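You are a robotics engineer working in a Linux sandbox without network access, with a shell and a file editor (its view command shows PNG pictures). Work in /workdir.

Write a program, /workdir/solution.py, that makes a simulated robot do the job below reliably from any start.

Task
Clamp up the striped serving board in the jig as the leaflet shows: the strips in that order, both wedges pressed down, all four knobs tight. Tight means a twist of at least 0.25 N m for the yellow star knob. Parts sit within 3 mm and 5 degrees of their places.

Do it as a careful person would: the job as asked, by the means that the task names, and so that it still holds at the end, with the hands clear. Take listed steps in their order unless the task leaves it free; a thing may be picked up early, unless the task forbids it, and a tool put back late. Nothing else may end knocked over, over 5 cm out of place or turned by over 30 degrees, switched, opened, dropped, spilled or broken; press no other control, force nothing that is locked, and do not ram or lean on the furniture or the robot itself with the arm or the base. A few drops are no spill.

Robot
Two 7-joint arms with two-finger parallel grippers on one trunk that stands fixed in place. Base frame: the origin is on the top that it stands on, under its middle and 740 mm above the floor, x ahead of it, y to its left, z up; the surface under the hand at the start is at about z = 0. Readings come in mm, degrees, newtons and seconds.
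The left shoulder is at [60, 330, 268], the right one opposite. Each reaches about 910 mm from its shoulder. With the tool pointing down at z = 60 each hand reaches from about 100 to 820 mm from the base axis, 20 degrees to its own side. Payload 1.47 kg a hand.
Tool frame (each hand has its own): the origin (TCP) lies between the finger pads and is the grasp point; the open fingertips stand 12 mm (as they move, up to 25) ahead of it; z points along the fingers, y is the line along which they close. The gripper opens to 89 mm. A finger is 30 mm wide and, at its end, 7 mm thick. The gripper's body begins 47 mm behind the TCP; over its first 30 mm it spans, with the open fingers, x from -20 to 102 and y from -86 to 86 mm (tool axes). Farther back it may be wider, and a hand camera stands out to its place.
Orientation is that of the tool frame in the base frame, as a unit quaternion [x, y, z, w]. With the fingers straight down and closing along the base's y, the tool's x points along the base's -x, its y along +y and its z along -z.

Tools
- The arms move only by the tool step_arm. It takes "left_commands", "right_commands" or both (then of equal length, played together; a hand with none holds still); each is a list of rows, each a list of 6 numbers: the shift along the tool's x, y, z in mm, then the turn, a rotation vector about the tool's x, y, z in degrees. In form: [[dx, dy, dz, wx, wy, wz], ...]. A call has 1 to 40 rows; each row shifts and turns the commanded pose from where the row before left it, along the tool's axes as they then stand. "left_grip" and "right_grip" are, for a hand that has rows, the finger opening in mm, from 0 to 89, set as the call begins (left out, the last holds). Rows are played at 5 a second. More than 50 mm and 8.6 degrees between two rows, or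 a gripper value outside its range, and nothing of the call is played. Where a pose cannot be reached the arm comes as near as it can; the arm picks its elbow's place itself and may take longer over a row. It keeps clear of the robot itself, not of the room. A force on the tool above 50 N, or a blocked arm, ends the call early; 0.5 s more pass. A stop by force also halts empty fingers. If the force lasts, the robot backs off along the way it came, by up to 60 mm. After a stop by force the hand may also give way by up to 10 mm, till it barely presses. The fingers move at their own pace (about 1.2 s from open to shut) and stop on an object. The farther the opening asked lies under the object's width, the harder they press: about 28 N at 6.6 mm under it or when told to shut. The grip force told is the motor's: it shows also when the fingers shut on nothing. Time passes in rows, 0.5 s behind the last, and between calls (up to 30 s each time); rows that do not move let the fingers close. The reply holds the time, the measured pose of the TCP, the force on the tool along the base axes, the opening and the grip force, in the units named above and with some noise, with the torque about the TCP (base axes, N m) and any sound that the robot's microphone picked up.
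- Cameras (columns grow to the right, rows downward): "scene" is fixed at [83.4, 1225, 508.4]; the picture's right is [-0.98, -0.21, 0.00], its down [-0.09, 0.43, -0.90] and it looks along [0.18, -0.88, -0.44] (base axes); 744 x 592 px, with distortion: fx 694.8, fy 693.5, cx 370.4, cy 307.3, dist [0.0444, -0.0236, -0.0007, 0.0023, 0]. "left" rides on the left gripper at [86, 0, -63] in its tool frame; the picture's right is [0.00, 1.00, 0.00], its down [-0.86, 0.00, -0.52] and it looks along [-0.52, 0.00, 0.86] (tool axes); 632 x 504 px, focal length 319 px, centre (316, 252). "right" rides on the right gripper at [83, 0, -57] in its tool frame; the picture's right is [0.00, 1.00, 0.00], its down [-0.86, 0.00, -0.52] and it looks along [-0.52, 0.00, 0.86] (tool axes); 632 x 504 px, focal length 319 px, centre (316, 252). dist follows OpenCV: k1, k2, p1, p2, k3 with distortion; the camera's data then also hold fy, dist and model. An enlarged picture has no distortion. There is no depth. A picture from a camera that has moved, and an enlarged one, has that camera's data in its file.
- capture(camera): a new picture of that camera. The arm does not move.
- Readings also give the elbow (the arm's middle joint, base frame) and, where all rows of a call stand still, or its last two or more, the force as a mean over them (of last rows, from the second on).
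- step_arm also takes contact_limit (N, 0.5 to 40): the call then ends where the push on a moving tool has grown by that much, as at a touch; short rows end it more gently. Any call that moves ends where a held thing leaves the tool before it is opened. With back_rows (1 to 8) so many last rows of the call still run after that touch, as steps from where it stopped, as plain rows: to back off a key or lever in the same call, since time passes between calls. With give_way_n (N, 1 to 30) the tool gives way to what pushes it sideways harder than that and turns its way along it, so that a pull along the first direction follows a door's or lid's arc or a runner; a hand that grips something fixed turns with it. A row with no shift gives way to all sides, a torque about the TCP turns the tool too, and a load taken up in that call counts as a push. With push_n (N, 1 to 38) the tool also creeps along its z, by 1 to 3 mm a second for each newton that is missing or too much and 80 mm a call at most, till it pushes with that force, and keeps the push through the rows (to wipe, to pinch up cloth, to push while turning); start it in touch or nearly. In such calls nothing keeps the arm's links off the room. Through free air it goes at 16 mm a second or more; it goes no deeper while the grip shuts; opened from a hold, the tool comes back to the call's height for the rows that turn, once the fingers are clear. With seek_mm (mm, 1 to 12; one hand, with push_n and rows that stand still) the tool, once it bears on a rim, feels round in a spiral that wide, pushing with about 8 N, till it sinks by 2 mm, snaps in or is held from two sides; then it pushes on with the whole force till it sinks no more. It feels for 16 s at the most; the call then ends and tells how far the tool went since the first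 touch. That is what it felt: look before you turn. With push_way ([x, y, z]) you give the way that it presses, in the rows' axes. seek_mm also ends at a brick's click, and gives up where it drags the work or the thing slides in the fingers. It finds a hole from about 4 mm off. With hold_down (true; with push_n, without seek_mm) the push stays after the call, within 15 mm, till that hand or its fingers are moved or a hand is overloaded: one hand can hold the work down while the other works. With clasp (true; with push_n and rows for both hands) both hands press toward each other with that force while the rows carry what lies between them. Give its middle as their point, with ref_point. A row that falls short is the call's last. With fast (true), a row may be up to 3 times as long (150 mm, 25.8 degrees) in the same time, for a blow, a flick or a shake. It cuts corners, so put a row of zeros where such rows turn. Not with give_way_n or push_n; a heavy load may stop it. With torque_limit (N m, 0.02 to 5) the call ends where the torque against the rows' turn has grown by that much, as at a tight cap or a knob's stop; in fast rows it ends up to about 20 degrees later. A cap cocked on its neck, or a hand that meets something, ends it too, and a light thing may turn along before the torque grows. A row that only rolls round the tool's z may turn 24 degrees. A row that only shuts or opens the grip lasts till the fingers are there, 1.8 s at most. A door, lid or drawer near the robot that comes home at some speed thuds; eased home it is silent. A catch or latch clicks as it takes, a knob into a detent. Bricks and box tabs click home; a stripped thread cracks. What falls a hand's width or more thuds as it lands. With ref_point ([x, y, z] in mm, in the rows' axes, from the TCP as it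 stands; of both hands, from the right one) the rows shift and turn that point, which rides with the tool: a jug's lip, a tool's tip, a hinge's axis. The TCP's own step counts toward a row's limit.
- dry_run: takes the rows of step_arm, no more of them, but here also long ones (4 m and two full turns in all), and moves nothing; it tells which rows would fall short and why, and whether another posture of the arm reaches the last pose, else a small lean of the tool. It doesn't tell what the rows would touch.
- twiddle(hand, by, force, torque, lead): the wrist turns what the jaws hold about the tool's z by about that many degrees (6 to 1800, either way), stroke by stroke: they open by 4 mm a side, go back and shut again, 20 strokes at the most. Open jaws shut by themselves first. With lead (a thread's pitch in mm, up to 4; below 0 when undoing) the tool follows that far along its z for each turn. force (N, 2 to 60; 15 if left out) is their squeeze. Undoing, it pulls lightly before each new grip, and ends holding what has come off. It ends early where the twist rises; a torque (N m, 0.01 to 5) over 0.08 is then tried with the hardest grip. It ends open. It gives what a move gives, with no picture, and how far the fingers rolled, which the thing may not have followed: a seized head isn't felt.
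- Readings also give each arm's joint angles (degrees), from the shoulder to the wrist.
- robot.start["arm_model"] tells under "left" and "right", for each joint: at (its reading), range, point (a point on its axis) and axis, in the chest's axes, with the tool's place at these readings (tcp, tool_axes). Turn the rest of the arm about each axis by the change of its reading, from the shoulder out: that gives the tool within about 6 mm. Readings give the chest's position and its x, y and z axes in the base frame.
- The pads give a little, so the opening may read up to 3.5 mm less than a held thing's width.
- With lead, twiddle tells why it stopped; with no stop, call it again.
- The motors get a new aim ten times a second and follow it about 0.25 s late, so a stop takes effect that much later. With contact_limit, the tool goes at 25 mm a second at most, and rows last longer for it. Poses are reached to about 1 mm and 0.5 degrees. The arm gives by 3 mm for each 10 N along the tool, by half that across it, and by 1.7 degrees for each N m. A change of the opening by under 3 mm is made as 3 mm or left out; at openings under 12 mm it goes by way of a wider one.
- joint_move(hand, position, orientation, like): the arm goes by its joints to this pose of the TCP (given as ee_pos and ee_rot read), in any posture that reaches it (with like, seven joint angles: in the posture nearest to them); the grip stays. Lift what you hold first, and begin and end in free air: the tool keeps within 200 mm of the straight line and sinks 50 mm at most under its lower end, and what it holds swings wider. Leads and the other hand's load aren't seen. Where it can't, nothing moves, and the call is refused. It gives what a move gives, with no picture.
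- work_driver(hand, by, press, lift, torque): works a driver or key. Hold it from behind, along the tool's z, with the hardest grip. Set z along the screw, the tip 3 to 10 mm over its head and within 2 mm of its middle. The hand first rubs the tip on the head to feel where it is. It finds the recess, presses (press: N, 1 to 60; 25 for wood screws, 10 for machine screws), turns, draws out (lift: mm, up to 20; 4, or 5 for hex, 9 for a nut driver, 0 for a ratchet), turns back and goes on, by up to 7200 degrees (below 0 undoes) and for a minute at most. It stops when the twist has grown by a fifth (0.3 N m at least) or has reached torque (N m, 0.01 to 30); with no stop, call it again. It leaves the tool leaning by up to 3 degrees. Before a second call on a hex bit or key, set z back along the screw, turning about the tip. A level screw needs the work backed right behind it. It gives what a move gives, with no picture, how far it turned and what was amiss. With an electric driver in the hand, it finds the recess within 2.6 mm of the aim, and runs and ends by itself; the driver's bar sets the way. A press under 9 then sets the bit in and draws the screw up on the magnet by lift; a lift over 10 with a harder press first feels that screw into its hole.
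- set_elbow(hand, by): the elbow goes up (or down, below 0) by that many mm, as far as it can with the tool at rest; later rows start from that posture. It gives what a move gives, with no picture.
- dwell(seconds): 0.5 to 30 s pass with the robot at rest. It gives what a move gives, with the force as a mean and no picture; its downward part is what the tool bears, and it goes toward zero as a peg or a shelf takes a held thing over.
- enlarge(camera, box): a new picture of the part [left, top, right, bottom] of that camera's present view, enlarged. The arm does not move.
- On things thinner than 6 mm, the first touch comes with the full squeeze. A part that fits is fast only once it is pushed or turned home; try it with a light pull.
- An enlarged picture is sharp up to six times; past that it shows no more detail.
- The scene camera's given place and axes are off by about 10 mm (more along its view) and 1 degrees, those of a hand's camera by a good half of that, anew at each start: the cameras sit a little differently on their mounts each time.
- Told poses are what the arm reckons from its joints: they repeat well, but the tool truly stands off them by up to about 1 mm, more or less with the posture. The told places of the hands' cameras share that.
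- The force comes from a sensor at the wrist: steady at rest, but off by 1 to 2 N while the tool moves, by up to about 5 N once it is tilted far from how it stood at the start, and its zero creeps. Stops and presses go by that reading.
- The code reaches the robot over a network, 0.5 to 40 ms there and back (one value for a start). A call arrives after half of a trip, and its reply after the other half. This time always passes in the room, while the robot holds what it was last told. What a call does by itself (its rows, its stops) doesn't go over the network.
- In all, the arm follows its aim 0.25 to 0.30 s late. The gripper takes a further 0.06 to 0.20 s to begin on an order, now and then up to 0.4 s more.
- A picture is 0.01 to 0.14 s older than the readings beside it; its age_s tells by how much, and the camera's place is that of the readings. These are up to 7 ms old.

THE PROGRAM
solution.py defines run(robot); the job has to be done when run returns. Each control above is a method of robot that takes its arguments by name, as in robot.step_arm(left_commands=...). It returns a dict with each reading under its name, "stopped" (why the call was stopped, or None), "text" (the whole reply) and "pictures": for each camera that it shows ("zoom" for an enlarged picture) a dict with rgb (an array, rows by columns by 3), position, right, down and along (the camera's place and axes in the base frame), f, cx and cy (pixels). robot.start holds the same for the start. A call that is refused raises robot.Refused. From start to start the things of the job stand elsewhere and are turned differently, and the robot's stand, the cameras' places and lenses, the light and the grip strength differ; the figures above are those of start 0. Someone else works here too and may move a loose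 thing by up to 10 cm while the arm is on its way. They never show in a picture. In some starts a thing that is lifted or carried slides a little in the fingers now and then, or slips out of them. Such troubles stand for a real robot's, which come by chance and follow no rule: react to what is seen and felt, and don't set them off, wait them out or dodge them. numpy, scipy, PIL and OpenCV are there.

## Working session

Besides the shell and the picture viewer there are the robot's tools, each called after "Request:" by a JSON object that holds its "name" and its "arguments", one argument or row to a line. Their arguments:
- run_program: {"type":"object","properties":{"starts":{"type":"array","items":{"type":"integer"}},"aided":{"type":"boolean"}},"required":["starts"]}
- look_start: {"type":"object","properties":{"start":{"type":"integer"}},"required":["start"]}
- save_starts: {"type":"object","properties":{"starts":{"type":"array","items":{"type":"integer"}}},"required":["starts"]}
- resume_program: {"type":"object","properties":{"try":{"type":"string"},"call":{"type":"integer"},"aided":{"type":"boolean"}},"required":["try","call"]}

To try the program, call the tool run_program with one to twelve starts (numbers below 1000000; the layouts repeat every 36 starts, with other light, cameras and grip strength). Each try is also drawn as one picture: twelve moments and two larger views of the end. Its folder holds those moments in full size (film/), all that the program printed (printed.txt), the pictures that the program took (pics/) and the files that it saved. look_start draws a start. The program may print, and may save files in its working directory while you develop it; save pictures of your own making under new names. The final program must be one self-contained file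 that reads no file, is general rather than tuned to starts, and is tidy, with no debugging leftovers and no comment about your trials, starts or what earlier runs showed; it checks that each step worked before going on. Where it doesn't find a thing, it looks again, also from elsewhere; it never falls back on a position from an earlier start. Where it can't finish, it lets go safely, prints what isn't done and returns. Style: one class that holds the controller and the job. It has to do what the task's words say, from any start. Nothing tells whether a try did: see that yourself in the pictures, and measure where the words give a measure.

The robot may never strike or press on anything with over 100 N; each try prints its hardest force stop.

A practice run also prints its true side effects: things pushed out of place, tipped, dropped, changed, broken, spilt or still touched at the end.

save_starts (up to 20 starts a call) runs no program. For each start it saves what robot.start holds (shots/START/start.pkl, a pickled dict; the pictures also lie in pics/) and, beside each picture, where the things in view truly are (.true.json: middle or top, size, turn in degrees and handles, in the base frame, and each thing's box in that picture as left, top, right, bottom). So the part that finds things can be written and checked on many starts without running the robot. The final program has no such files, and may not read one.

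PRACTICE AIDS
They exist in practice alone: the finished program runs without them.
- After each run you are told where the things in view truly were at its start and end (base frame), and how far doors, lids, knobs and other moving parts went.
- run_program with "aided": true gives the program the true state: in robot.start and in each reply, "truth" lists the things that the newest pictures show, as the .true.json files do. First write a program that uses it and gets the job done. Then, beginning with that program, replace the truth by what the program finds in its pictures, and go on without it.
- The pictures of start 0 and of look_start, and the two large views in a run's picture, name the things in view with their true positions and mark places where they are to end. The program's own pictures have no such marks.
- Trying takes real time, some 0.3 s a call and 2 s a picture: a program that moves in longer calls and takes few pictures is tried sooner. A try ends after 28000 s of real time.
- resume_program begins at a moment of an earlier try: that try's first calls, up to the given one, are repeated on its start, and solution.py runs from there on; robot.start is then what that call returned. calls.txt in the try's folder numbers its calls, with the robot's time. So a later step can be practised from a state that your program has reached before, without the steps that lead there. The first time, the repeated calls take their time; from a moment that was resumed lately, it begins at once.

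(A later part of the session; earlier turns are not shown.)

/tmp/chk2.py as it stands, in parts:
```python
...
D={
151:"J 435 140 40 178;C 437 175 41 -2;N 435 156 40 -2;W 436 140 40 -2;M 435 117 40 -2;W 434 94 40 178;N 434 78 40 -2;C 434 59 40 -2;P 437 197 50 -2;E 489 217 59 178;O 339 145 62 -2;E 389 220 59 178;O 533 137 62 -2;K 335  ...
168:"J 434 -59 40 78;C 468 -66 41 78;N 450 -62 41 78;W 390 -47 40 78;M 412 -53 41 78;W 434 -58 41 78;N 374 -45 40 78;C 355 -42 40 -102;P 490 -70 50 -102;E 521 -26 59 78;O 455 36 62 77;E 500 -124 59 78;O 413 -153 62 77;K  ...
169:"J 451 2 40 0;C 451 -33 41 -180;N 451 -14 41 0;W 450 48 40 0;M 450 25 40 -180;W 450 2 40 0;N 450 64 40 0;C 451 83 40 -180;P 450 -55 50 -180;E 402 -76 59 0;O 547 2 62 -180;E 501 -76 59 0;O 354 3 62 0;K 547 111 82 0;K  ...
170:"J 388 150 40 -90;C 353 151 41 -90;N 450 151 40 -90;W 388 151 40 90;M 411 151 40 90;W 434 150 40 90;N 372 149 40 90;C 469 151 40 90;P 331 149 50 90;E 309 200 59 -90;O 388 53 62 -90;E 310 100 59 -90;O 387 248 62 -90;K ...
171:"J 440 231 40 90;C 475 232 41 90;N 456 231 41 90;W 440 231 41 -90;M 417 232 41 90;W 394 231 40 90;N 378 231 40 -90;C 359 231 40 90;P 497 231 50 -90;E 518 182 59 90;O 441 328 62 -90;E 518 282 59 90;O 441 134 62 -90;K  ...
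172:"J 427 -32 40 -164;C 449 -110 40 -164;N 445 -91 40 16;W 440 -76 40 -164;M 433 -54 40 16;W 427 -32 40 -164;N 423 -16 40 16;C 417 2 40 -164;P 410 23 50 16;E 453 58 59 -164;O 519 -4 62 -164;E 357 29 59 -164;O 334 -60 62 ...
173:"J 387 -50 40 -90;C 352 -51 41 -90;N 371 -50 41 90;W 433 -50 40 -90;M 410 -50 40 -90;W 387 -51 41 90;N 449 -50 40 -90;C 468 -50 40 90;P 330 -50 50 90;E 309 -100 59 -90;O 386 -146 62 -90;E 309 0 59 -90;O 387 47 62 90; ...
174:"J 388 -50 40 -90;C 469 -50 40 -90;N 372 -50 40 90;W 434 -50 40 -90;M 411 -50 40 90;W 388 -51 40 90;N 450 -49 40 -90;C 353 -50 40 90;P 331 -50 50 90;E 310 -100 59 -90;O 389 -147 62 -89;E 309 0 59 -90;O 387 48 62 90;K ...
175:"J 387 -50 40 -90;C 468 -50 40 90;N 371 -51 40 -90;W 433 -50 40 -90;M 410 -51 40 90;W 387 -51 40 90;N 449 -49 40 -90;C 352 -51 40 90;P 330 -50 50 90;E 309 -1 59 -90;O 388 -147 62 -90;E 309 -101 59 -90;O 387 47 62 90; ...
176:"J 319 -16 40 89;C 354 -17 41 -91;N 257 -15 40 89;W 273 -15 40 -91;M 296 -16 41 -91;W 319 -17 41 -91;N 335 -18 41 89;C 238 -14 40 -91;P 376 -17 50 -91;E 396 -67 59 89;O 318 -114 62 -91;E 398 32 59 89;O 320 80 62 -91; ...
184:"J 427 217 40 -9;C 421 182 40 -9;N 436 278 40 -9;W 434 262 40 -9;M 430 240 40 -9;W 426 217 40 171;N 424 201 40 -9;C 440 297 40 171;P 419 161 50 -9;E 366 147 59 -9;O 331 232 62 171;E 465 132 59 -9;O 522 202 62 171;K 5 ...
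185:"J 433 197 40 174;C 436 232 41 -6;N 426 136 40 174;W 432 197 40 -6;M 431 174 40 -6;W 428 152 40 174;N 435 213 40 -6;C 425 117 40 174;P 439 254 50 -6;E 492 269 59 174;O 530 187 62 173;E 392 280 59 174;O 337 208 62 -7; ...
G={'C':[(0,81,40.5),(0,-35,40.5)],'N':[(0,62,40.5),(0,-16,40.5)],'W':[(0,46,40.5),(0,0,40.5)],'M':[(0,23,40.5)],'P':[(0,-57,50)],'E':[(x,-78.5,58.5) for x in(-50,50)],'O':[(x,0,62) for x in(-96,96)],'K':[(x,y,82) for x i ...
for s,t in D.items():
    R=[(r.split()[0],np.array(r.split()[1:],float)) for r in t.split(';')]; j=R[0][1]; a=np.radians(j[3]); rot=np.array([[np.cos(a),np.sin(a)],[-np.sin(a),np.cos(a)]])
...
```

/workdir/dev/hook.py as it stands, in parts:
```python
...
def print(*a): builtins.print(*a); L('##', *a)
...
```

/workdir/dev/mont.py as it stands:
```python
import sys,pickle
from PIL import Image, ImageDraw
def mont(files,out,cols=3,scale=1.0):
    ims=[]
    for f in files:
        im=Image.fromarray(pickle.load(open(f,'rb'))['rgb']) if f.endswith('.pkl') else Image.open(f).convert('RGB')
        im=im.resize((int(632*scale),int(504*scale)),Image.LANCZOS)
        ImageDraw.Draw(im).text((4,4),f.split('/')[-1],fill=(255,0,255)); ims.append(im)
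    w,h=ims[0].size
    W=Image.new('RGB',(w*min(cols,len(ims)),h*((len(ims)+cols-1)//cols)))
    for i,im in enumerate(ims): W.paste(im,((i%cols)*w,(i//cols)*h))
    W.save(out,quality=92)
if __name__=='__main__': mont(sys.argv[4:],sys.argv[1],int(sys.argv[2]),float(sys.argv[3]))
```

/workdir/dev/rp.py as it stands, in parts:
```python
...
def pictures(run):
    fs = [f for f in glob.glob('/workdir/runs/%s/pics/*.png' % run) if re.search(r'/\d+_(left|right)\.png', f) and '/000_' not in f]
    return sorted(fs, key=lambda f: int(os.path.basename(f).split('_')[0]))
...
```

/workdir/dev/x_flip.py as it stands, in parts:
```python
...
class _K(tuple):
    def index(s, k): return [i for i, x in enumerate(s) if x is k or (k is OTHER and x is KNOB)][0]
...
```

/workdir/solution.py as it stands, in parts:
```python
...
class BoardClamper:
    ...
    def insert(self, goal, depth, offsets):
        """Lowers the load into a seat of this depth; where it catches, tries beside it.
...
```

```bash
cd /workdir
python3 - <<'E'
import re
s=open('/tmp/chk.py').read()
new='''D={
151:"J 435 140 40 178;C 437 175 41 -2;N 435 156 40 -2;W 436 140 40 -2;M 435 117 40 -2;W 434 94 40 178;N 434 78 40 -2;C 434 59 40 -2;P 437 197 50 -2;E 489 217 59 178;O 339 145 62 -2;E 389 220 59 178;O 533 137 62 -2;K 335 36 82 0;K 529 29 82 0;K 342 252 82 0",
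168:"J 434 -59 40 78;C 468 -66 41 78;N 450 -62 41 78;W 390 -47 40 78;M 412 -53 41 78;W 434 -58 41 78;N 374 -45 40 78;C 355 -42 40 -102;P 490 -70 50 -102;E 521 -26 59 78;O 455 36 62 77;E 500 -124 59 78;O 413 -153 62 77;K 308 -130 82 0;K 350 59 82 0;K 561 13 82 0",
169:"J 451 2 40 0;C 451 -33 41 -180;N 451 -14 41 0;W 450 48 40 0;M 450 25 40 -180;W 450 2 40 0;N 450 64 40 0;C 451 83 40 -180;P 450 -55 50 -180;E 402 -76 59 0;O 547 2 62 -180;E 501 -76 59 0;O 354 3 62 0;K 547 111 82 0;K 353 110 82 0;K 355 -106 82 0",
170:"J 388 150 40 -90;C 353 151 41 -90;N 450 151 40 -90;W 388 151 40 90;M 411 151 40 90;W 434 150 40 90;N 372 149 40 90;C 469 151 40 90;P 331 149 50 90;E 309 200 59 -90;O 388 53 62 -90;E 310 100 59 -90;O 387 248 62 -90;K 280 53 82 0;K 496 54 82 0;K 495 248 82 0",
171:"J 440 231 40 90;C 475 232 41 90;N 456 231 41 90;W 440 231 41 -90;M 417 232 41 90;W 394 231 40 90;N 378 231 40 -90;C 359 231 40 90;P 497 231 50 -90;E 518 182 59 90;O 441 328 62 -90;E 518 282 59 90;O 441 134 62 -90;K 548 328 82 0;K 332 134 82 0;K 548 134 82 0",
172:"J 427 -32 40 -164;C 449 -110 40 -164;N 445 -91 40 16;W 440 -76 40 -164;M 433 -54 40 16;W 427 -32 40 -164;N 423 -16 40 16;C 417 2 40 -164;P 410 23 50 16;E 453 58 59 -164;O 519 -4 62 -164;E 357 29 59 -164;O 334 -60 62 -163;K 364 -163 82 0;K 550 -108 82 0;K 489 99 82 0",
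173:"J 387 -50 40 -90;C 352 -51 41 -90;N 371 -50 41 90;W 433 -50 40 -90;M 410 -50 40 -90;W 387 -51 41 90;N 449 -50 40 -90;C 468 -50 40 90;P 330 -50 50 90;E 309 -100 59 -90;O 386 -146 62 -90;E 309 0 59 -90;O 387 47 62 90;K 495 47 82 0;K 495 -147 82 0;K 279 47 82 0",
174:"J 388 -50 40 -90;C 469 -50 40 -90;N 372 -50 40 90;W 434 -50 40 -90;M 411 -50 40 90;W 388 -51 40 90;N 450 -49 40 -90;C 353 -50 40 90;P 331 -50 50 90;E 310 -100 59 -90;O 389 -147 62 -89;E 309 0 59 -90;O 387 48 62 90;K 495 48 82 0;K 496 -146 82 0;K 279 47 82 0",
175:"J 387 -50 40 -90;C 468 -50 40 90;N 371 -51 40 -90;W 433 -50 40 -90;M 410 -51 40 90;W 387 -51 40 90;N 449 -49 40 -90;C 352 -51 40 90;P 330 -50 50 90;E 309 -1 59 -90;O 388 -147 62 -90;E 309 -101 59 -90;O 387 47 62 90;K 495 -147 82 0;K 495 47 82 0;K 279 47 82 0",
176:"J 319 -16 40 89;C 354 -17 41 -91;N 257 -15 40 89;W 273 -15 40 -91;M 296 -16 41 -91;W 319 -17 41 -91;N 335 -18 41 89;C 238 -14 40 -91;P 376 -17 50 -91;E 396 -67 59 89;O 318 -114 62 -91;E 398 32 59 89;O 320 80 62 -91;K 425 -115 82 0;K 428 79 82 0;K 212 82 82 0",
184:"J 427 217 40 -9;C 421 182 40 -9;N 436 278 40 -9;W 434 262 40 -9;M 430 240 40 -9;W 426 217 40 171;N 424 201 40 -9;C 440 297 40 171;P 419 161 50 -9;E 366 147 59 -9;O 331 232 62 171;E 465 132 59 -9;O 522 202 62 171;K 506 95 82 0;K 348 338 82 0;K 315 125 82 0",
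185:"J 433 197 40 174;C 436 232 41 -6;N 426 136 40 174;W 432 197 40 -6;M 431 174 40 -6;W 428 152 40 174;N 435 213 40 -6;C 425 117 40 174;P 439 254 50 -6;E 492 269 59 174;O 530 187 62 173;E 392 280 59 174;O 337 208 62 -7;K 349 315 82 0;K 325 101 82 0;K 517 79 82 0"}
'''
open('/tmp/chk2.py','w').write(s[:s.index('D={')]+new+s[s.index('G={'):])
import sys; sys.path.insert(0,'dev')
from rp import pictures
from mont import mont
S=[151,168,169,170,171,172,173,174,175,176,184,185]
for k in range(3):
    mont([f for s in S[4*k:4*k+4] for f in pictures('053_start%d'%s)[-4:]],'/tmp/end%d.png'%k,4,0.55)
E
python3 /tmp/chk2.py | sed 's/np.float64//g'; cat dev/t_turns.py; cmp solution.py runs/053_start185/solution.py && echo same
```

```text
151 parts 15 places 15 worst [((1.9), 'C'), ((2.1), 'O')] angle 0 unlisted [('K', (-96, -108))]
168 parts 15 places 15 worst [((2.4), 'K'), ((2.7), 'W')] angle 1.0 unlisted [('K', (-96, -108))]
169 parts 15 places 15 worst [((1.4), 'O'), ((2.0), 'K')] angle 0 unlisted [('K', (96, -108))]
170 parts 15 places 15 worst [((2.2), 'K'), ((2.2), 'O')] angle 0 unlisted [('K', (-96, -108))]
171 parts 15 places 15 worst [((1.4), 'O'), ((1.4), 'O')] angle 0 unlisted [('K', (96, 108))]
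172 parts 15 places 15 worst [((1.7), 'K'), ((1.7), 'O')] angle 1.0 unlisted [('K', (96, -108))]
173 parts 15 places 15 worst [((1.1), 'C'), ((1.1), 'W')] angle 0 unlisted [('K', (96, -108))]
174 parts 15 places 15 worst [((2.2), 'K'), ((2.2), 'O')] angle 1.0 unlisted [('K', (96, -108))]
175 parts 15 places 15 worst [((1.2), 'E'), ((1.4), 'O')] angle 0 unlisted [('K', (96, -108))]
176 parts 15 places 15 worst [((1.8), 'N'), ((2.1), 'O')] angle 0 unlisted [('K', (-96, 108))]
184 parts 15 places 15 worst [((1.2), 'O'), ((1.3), 'K')] angle 0 unlisted [('K', (96, 108))]
185 parts 15 places 15 worst [((1.5), 'O'), ((1.8), 'K')] angle 1.0 unlisted [('K', (-96, -108))]
import glob,cv2,numpy as np,re,json,os
J={100:(426,-32,-163),101:(387,-50,-90),102:(388,-49,-90),103:(388,-49,-90),104:(319,-16,89),105:(421,-47,73),106:(438,297,176),107:(387,-50,-90),108:(387,200,-90),109:(427,18,-176),110:(389,149,-90),111:(388,149,-90)}
R8={100:2,101:4,102:4,103:2,104:2,105:4,106:4,107:4,108:3,109:3,110:2,111:3}
tiles=[]
for s,(x,y,a) in J.items():
    a=np.radians(a); R=np.array([[np.cos(a),-np.sin(a)],[np.sin(a),np.cos(a)]]); studs=[R@(i,j)+(x,y) for i in(-96,96) for j in(-108,108)]
    fs=sorted(glob.glob(f'runs/041_start{s}/pics/*.png'),key=lambda f:int(os.path.basename(f).split('_')[0]))[-8*R8[s]:]
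    seq={k:[] for k in range(4)}; last={}
    for f in fs:
        c=json.load(open(f[:-3]+'json')); p=np.array(c['position']); A=np.array([c['right'],c['down'],c['along']]); im=cv2.imread(f)
        tcp=p+A[2]*0; tool=p[:2]+83*A[2][:2]/np.linalg.norm(A[2][:2])
        k=int(np.argmin([np.linalg.norm(t-tool) for t in studs]))
        if np.linalg.norm(studs[k]-tool)>25: continue
        g=np.arange(-32,32,.25); X,Y=np.meshgrid(g,-g); P=np.dstack([X+studs[k][0],Y+studs[k][1],0*X+93]); L=(P-p)@A.T
        top=cv2.remap(im,np.float32(L[...,0]/L[...,2]*c['f']+c['cx']),np.float32(L[...,1]/L[...,2]*c['f']+c['cy']),cv2.INTER_CUBIC)
        r=top[...,2].astype(np.float32); sc=cv2.GaussianBlur(r,(0,0),7)-cv2.GaussianBlur(r,(0,0),22); sc[np.hypot(X,Y)>13]=999
        v,u=np.unravel_index(sc.argmin(),sc.shape); th=np.radians(np.arange(360)); rr=np.arange(9,15,.5)[:,None]*4
        prof=cv2.remap(r,np.float32(u+rr*np.cos(th)),np.float32(v-rr*np.sin(th)),cv2.INTER_LINEAR).mean(0)
        seq[k].append(int((prof-(np.roll(prof,12)+np.roll(prof,-12))/2).argmin())); last[k]=cv2.resize(top,(120,120),interpolation=cv2.INTER_AREA)
    print(s,[[(a-b+180)%360-180 for a,b in zip(q[::2],q[1::2])] for q in seq.values()])
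    t=np.hstack([last[k] for k in range(4)]); cv2.putText(t,str(s),(2,14),0,.5,(255,0,255),2); tiles.append(t)
cv2.imwrite('/tmp/d.jpg',np.vstack([np.hstack(tiles[i:i+3]) for i in range(0,12,3)]))
same
```

View /tmp/end0.png

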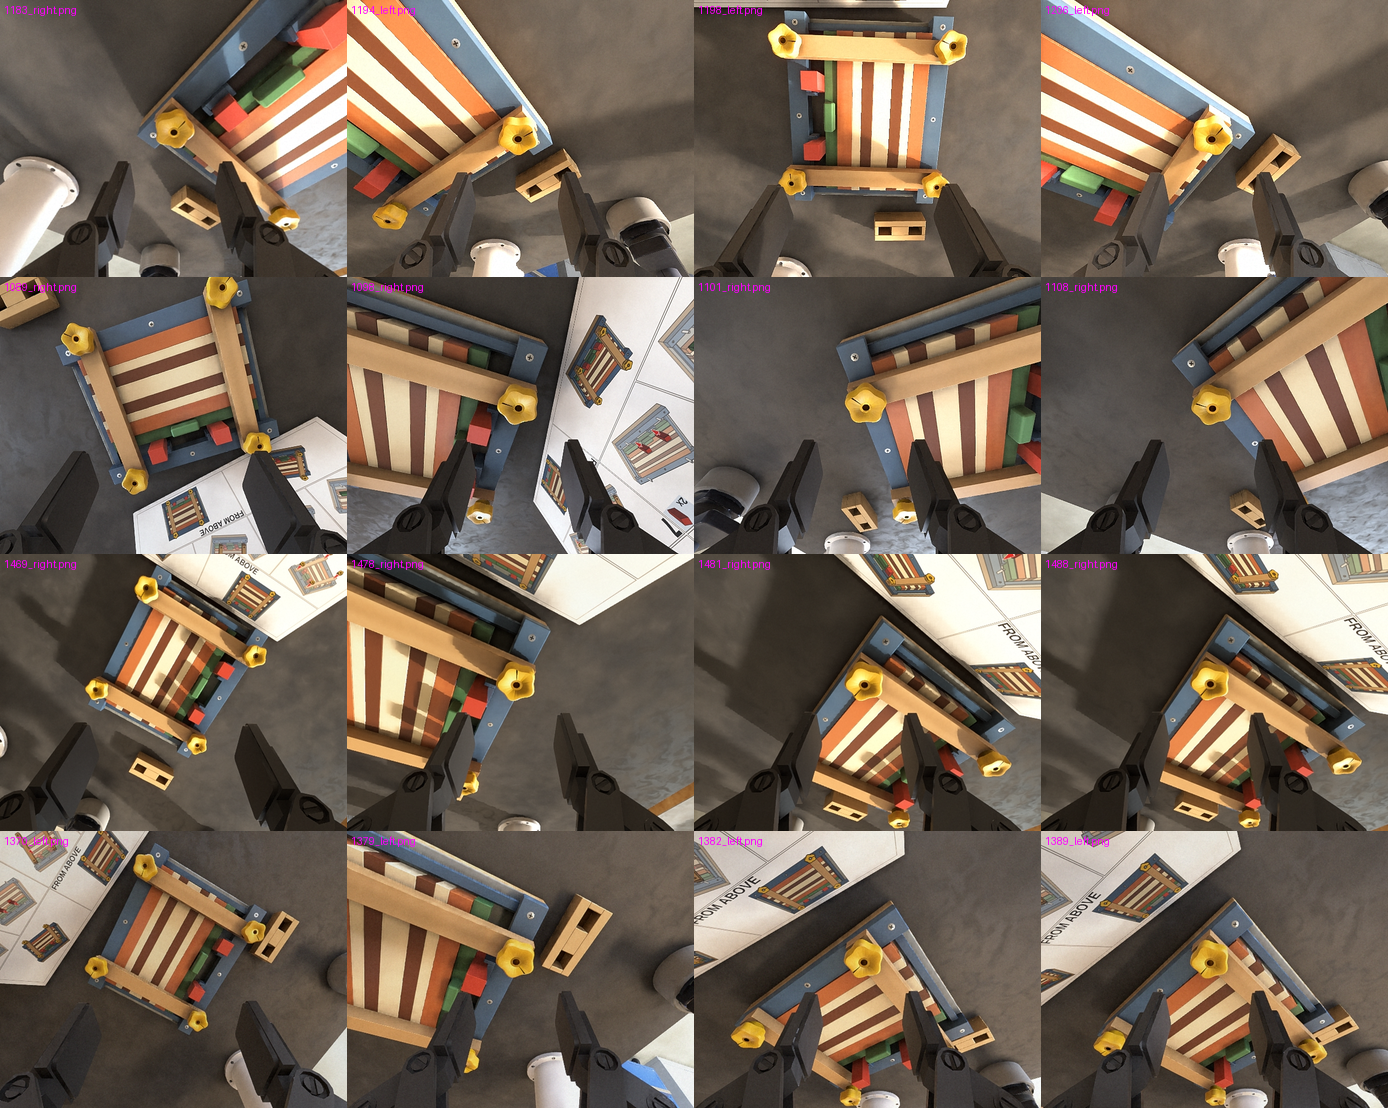

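View /tmp/end1.png

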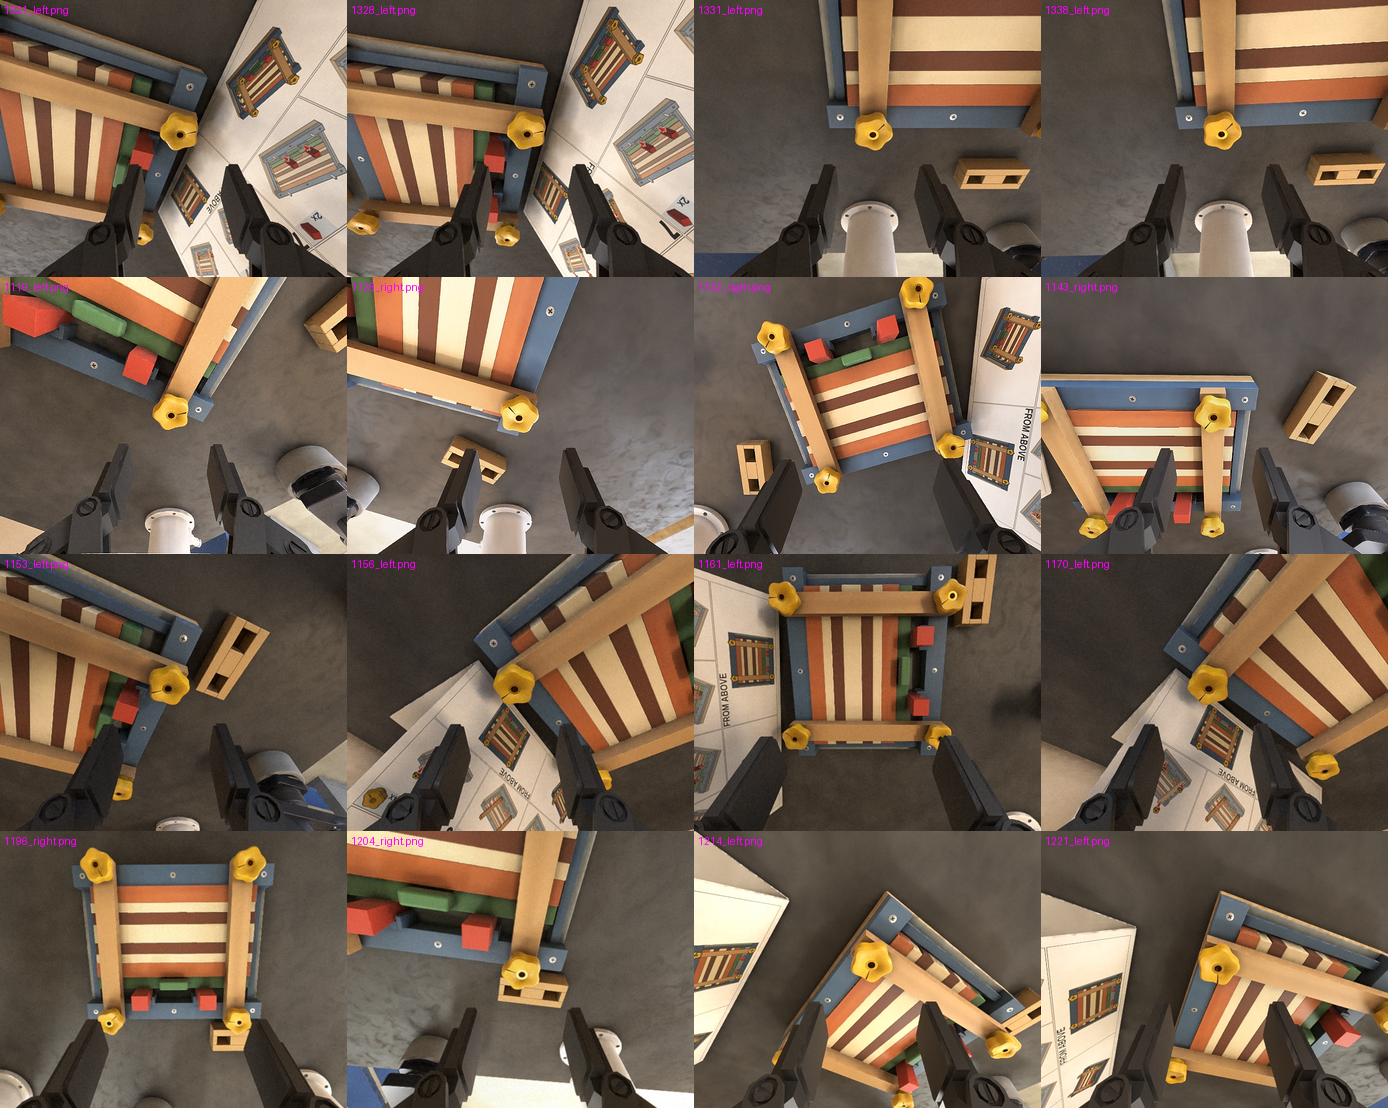

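View /tmp/end2.png

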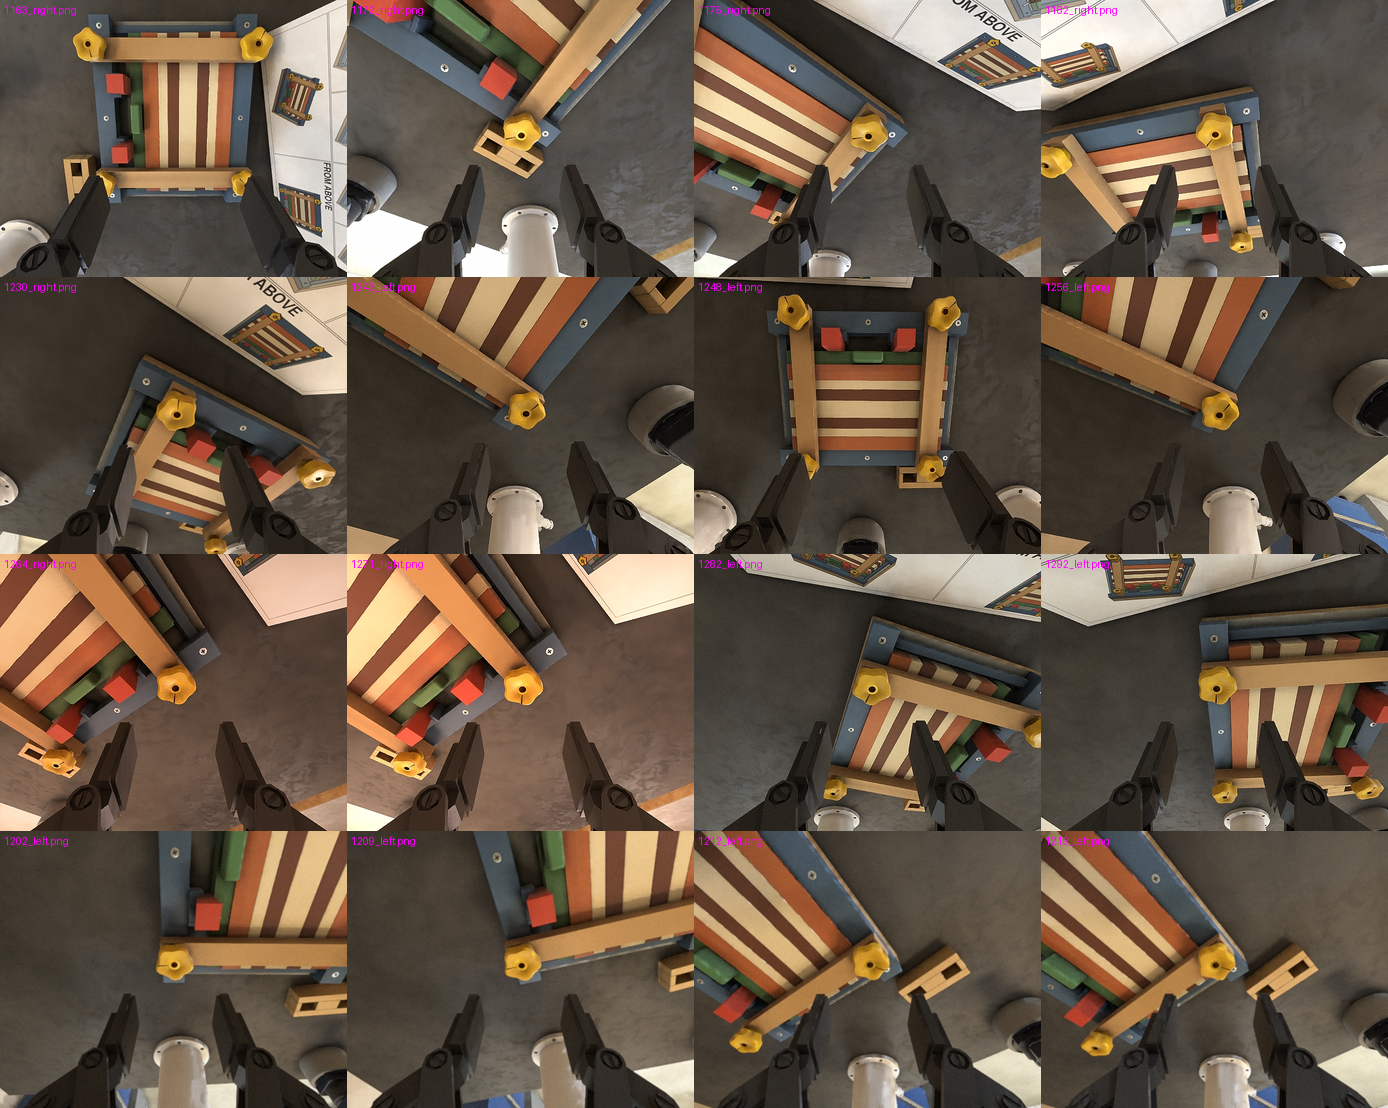

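```bash
cd /workdir && python3 - <<'E'
s=open('dev/t_turns.py').read()
a=s.index('J={'); b=s.index('tiles=[]')
s=s[:a]+'''J={151:(435,140,178),168:(434,-59,78),169:(451,2,0),170:(388,150,-90),171:(440,231,90),172:(427,-32,-164),173:(387,-50,-90),174:(388,-50,-90),175:(387,-50,-90),176:(319,-16,89),184:(427,217,-9),185:(433,197,174)}
R8={k:2 for k in J}; R8[169]=9
'''+s[b:].replace('041_start','053_start').replace("print(s,[[(a-b+180)%360-180 for a,b in zip(q[::2],q[1::2])] for q in seq.values()])","print(s,list(seq.values()))")
open('/tmp/turns.py','w').write(s)
E
python3 /tmp/turns.py
```

```text
151 [[264, 263], [67, 68, 68, 67], [249, 3, 1, 359], [262, 262, 262, 262]]
168 [[310, 298], [216, 217, 217], [171, 167, 168, 165], [114, 114, 113, 114]]
169 [[305, 277, 277, 258, 259, 243, 243, 242, 241, 238, 238, 243, 243, 245], [22, 21, 21, 21, 21, 22, 22, 22, 22, 21, 21, 21, 22, 22], [87, 90, 90, 72, 72, 68, 69, 43, 43, 26, 27, 26, 26, 22], [178, 179, 179, 179, 178, 178, 178, 178, 179, 178, 178, 177, 178, 178, 178]]
170 [[167, 167], [87, 87, 86, 87], [151, 149, 149, 149], [101, 103, 102, 103]]
171 [[137, 134], [297, 297, 298, 296], [82, 33, 31, 22], [315, 315, 315, 316]]
172 [[282, 282], [11, 12], [328, 236, 235, 233], [74, 73, 73, 73]]
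173 [[354, 353], [317, 318, 317, 317], [67, 41, 42, 39], [5, 4, 5, 4]]
174 [[330, 314], [209, 208, 208, 208], [197, 85, 84, 79], [110, 110, 110, 109]]
175 [[284, 281], [65, 65, 65], [240, 140, 141, 141], [137, 136, 137, 136]]
176 [[320, 310], [227, 227, 227], [201, 34, 34, 21], [257, 256, 257, 256]]
184 [[345, 345, 344], [327, 328, 328, 328], [223, 219, 219, 219], [166, 167, 166, 167]]
185 [[251, 160, 160, 158], [43, 43, 43, 43], [143, 88, 88, 86], [204, 204, 204, 204]]
```

View /tmp/d.jpg

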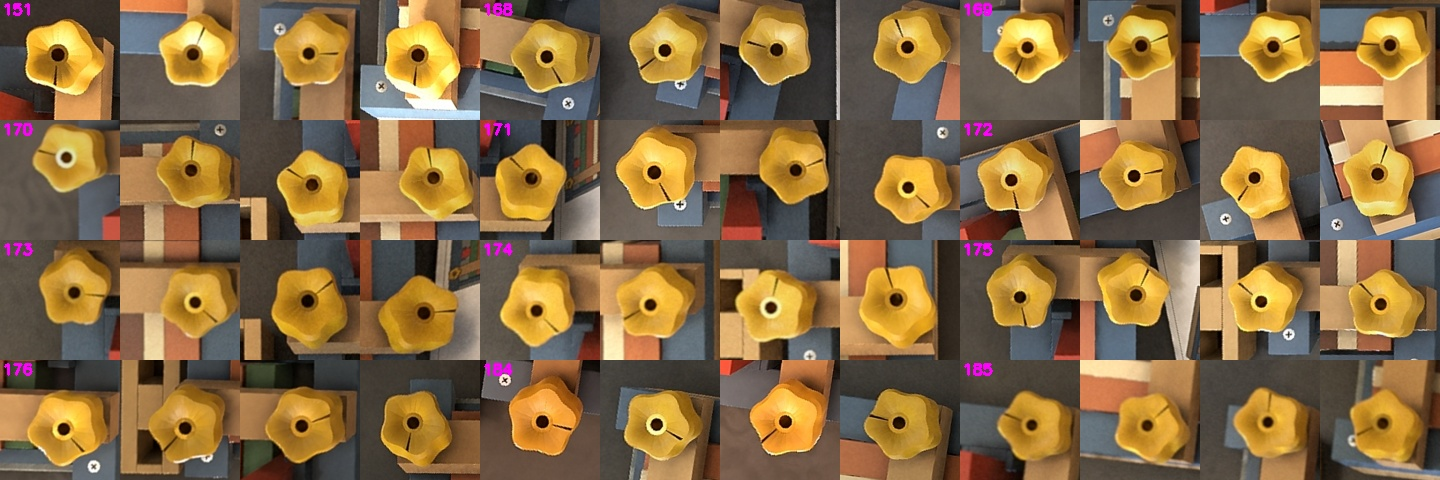

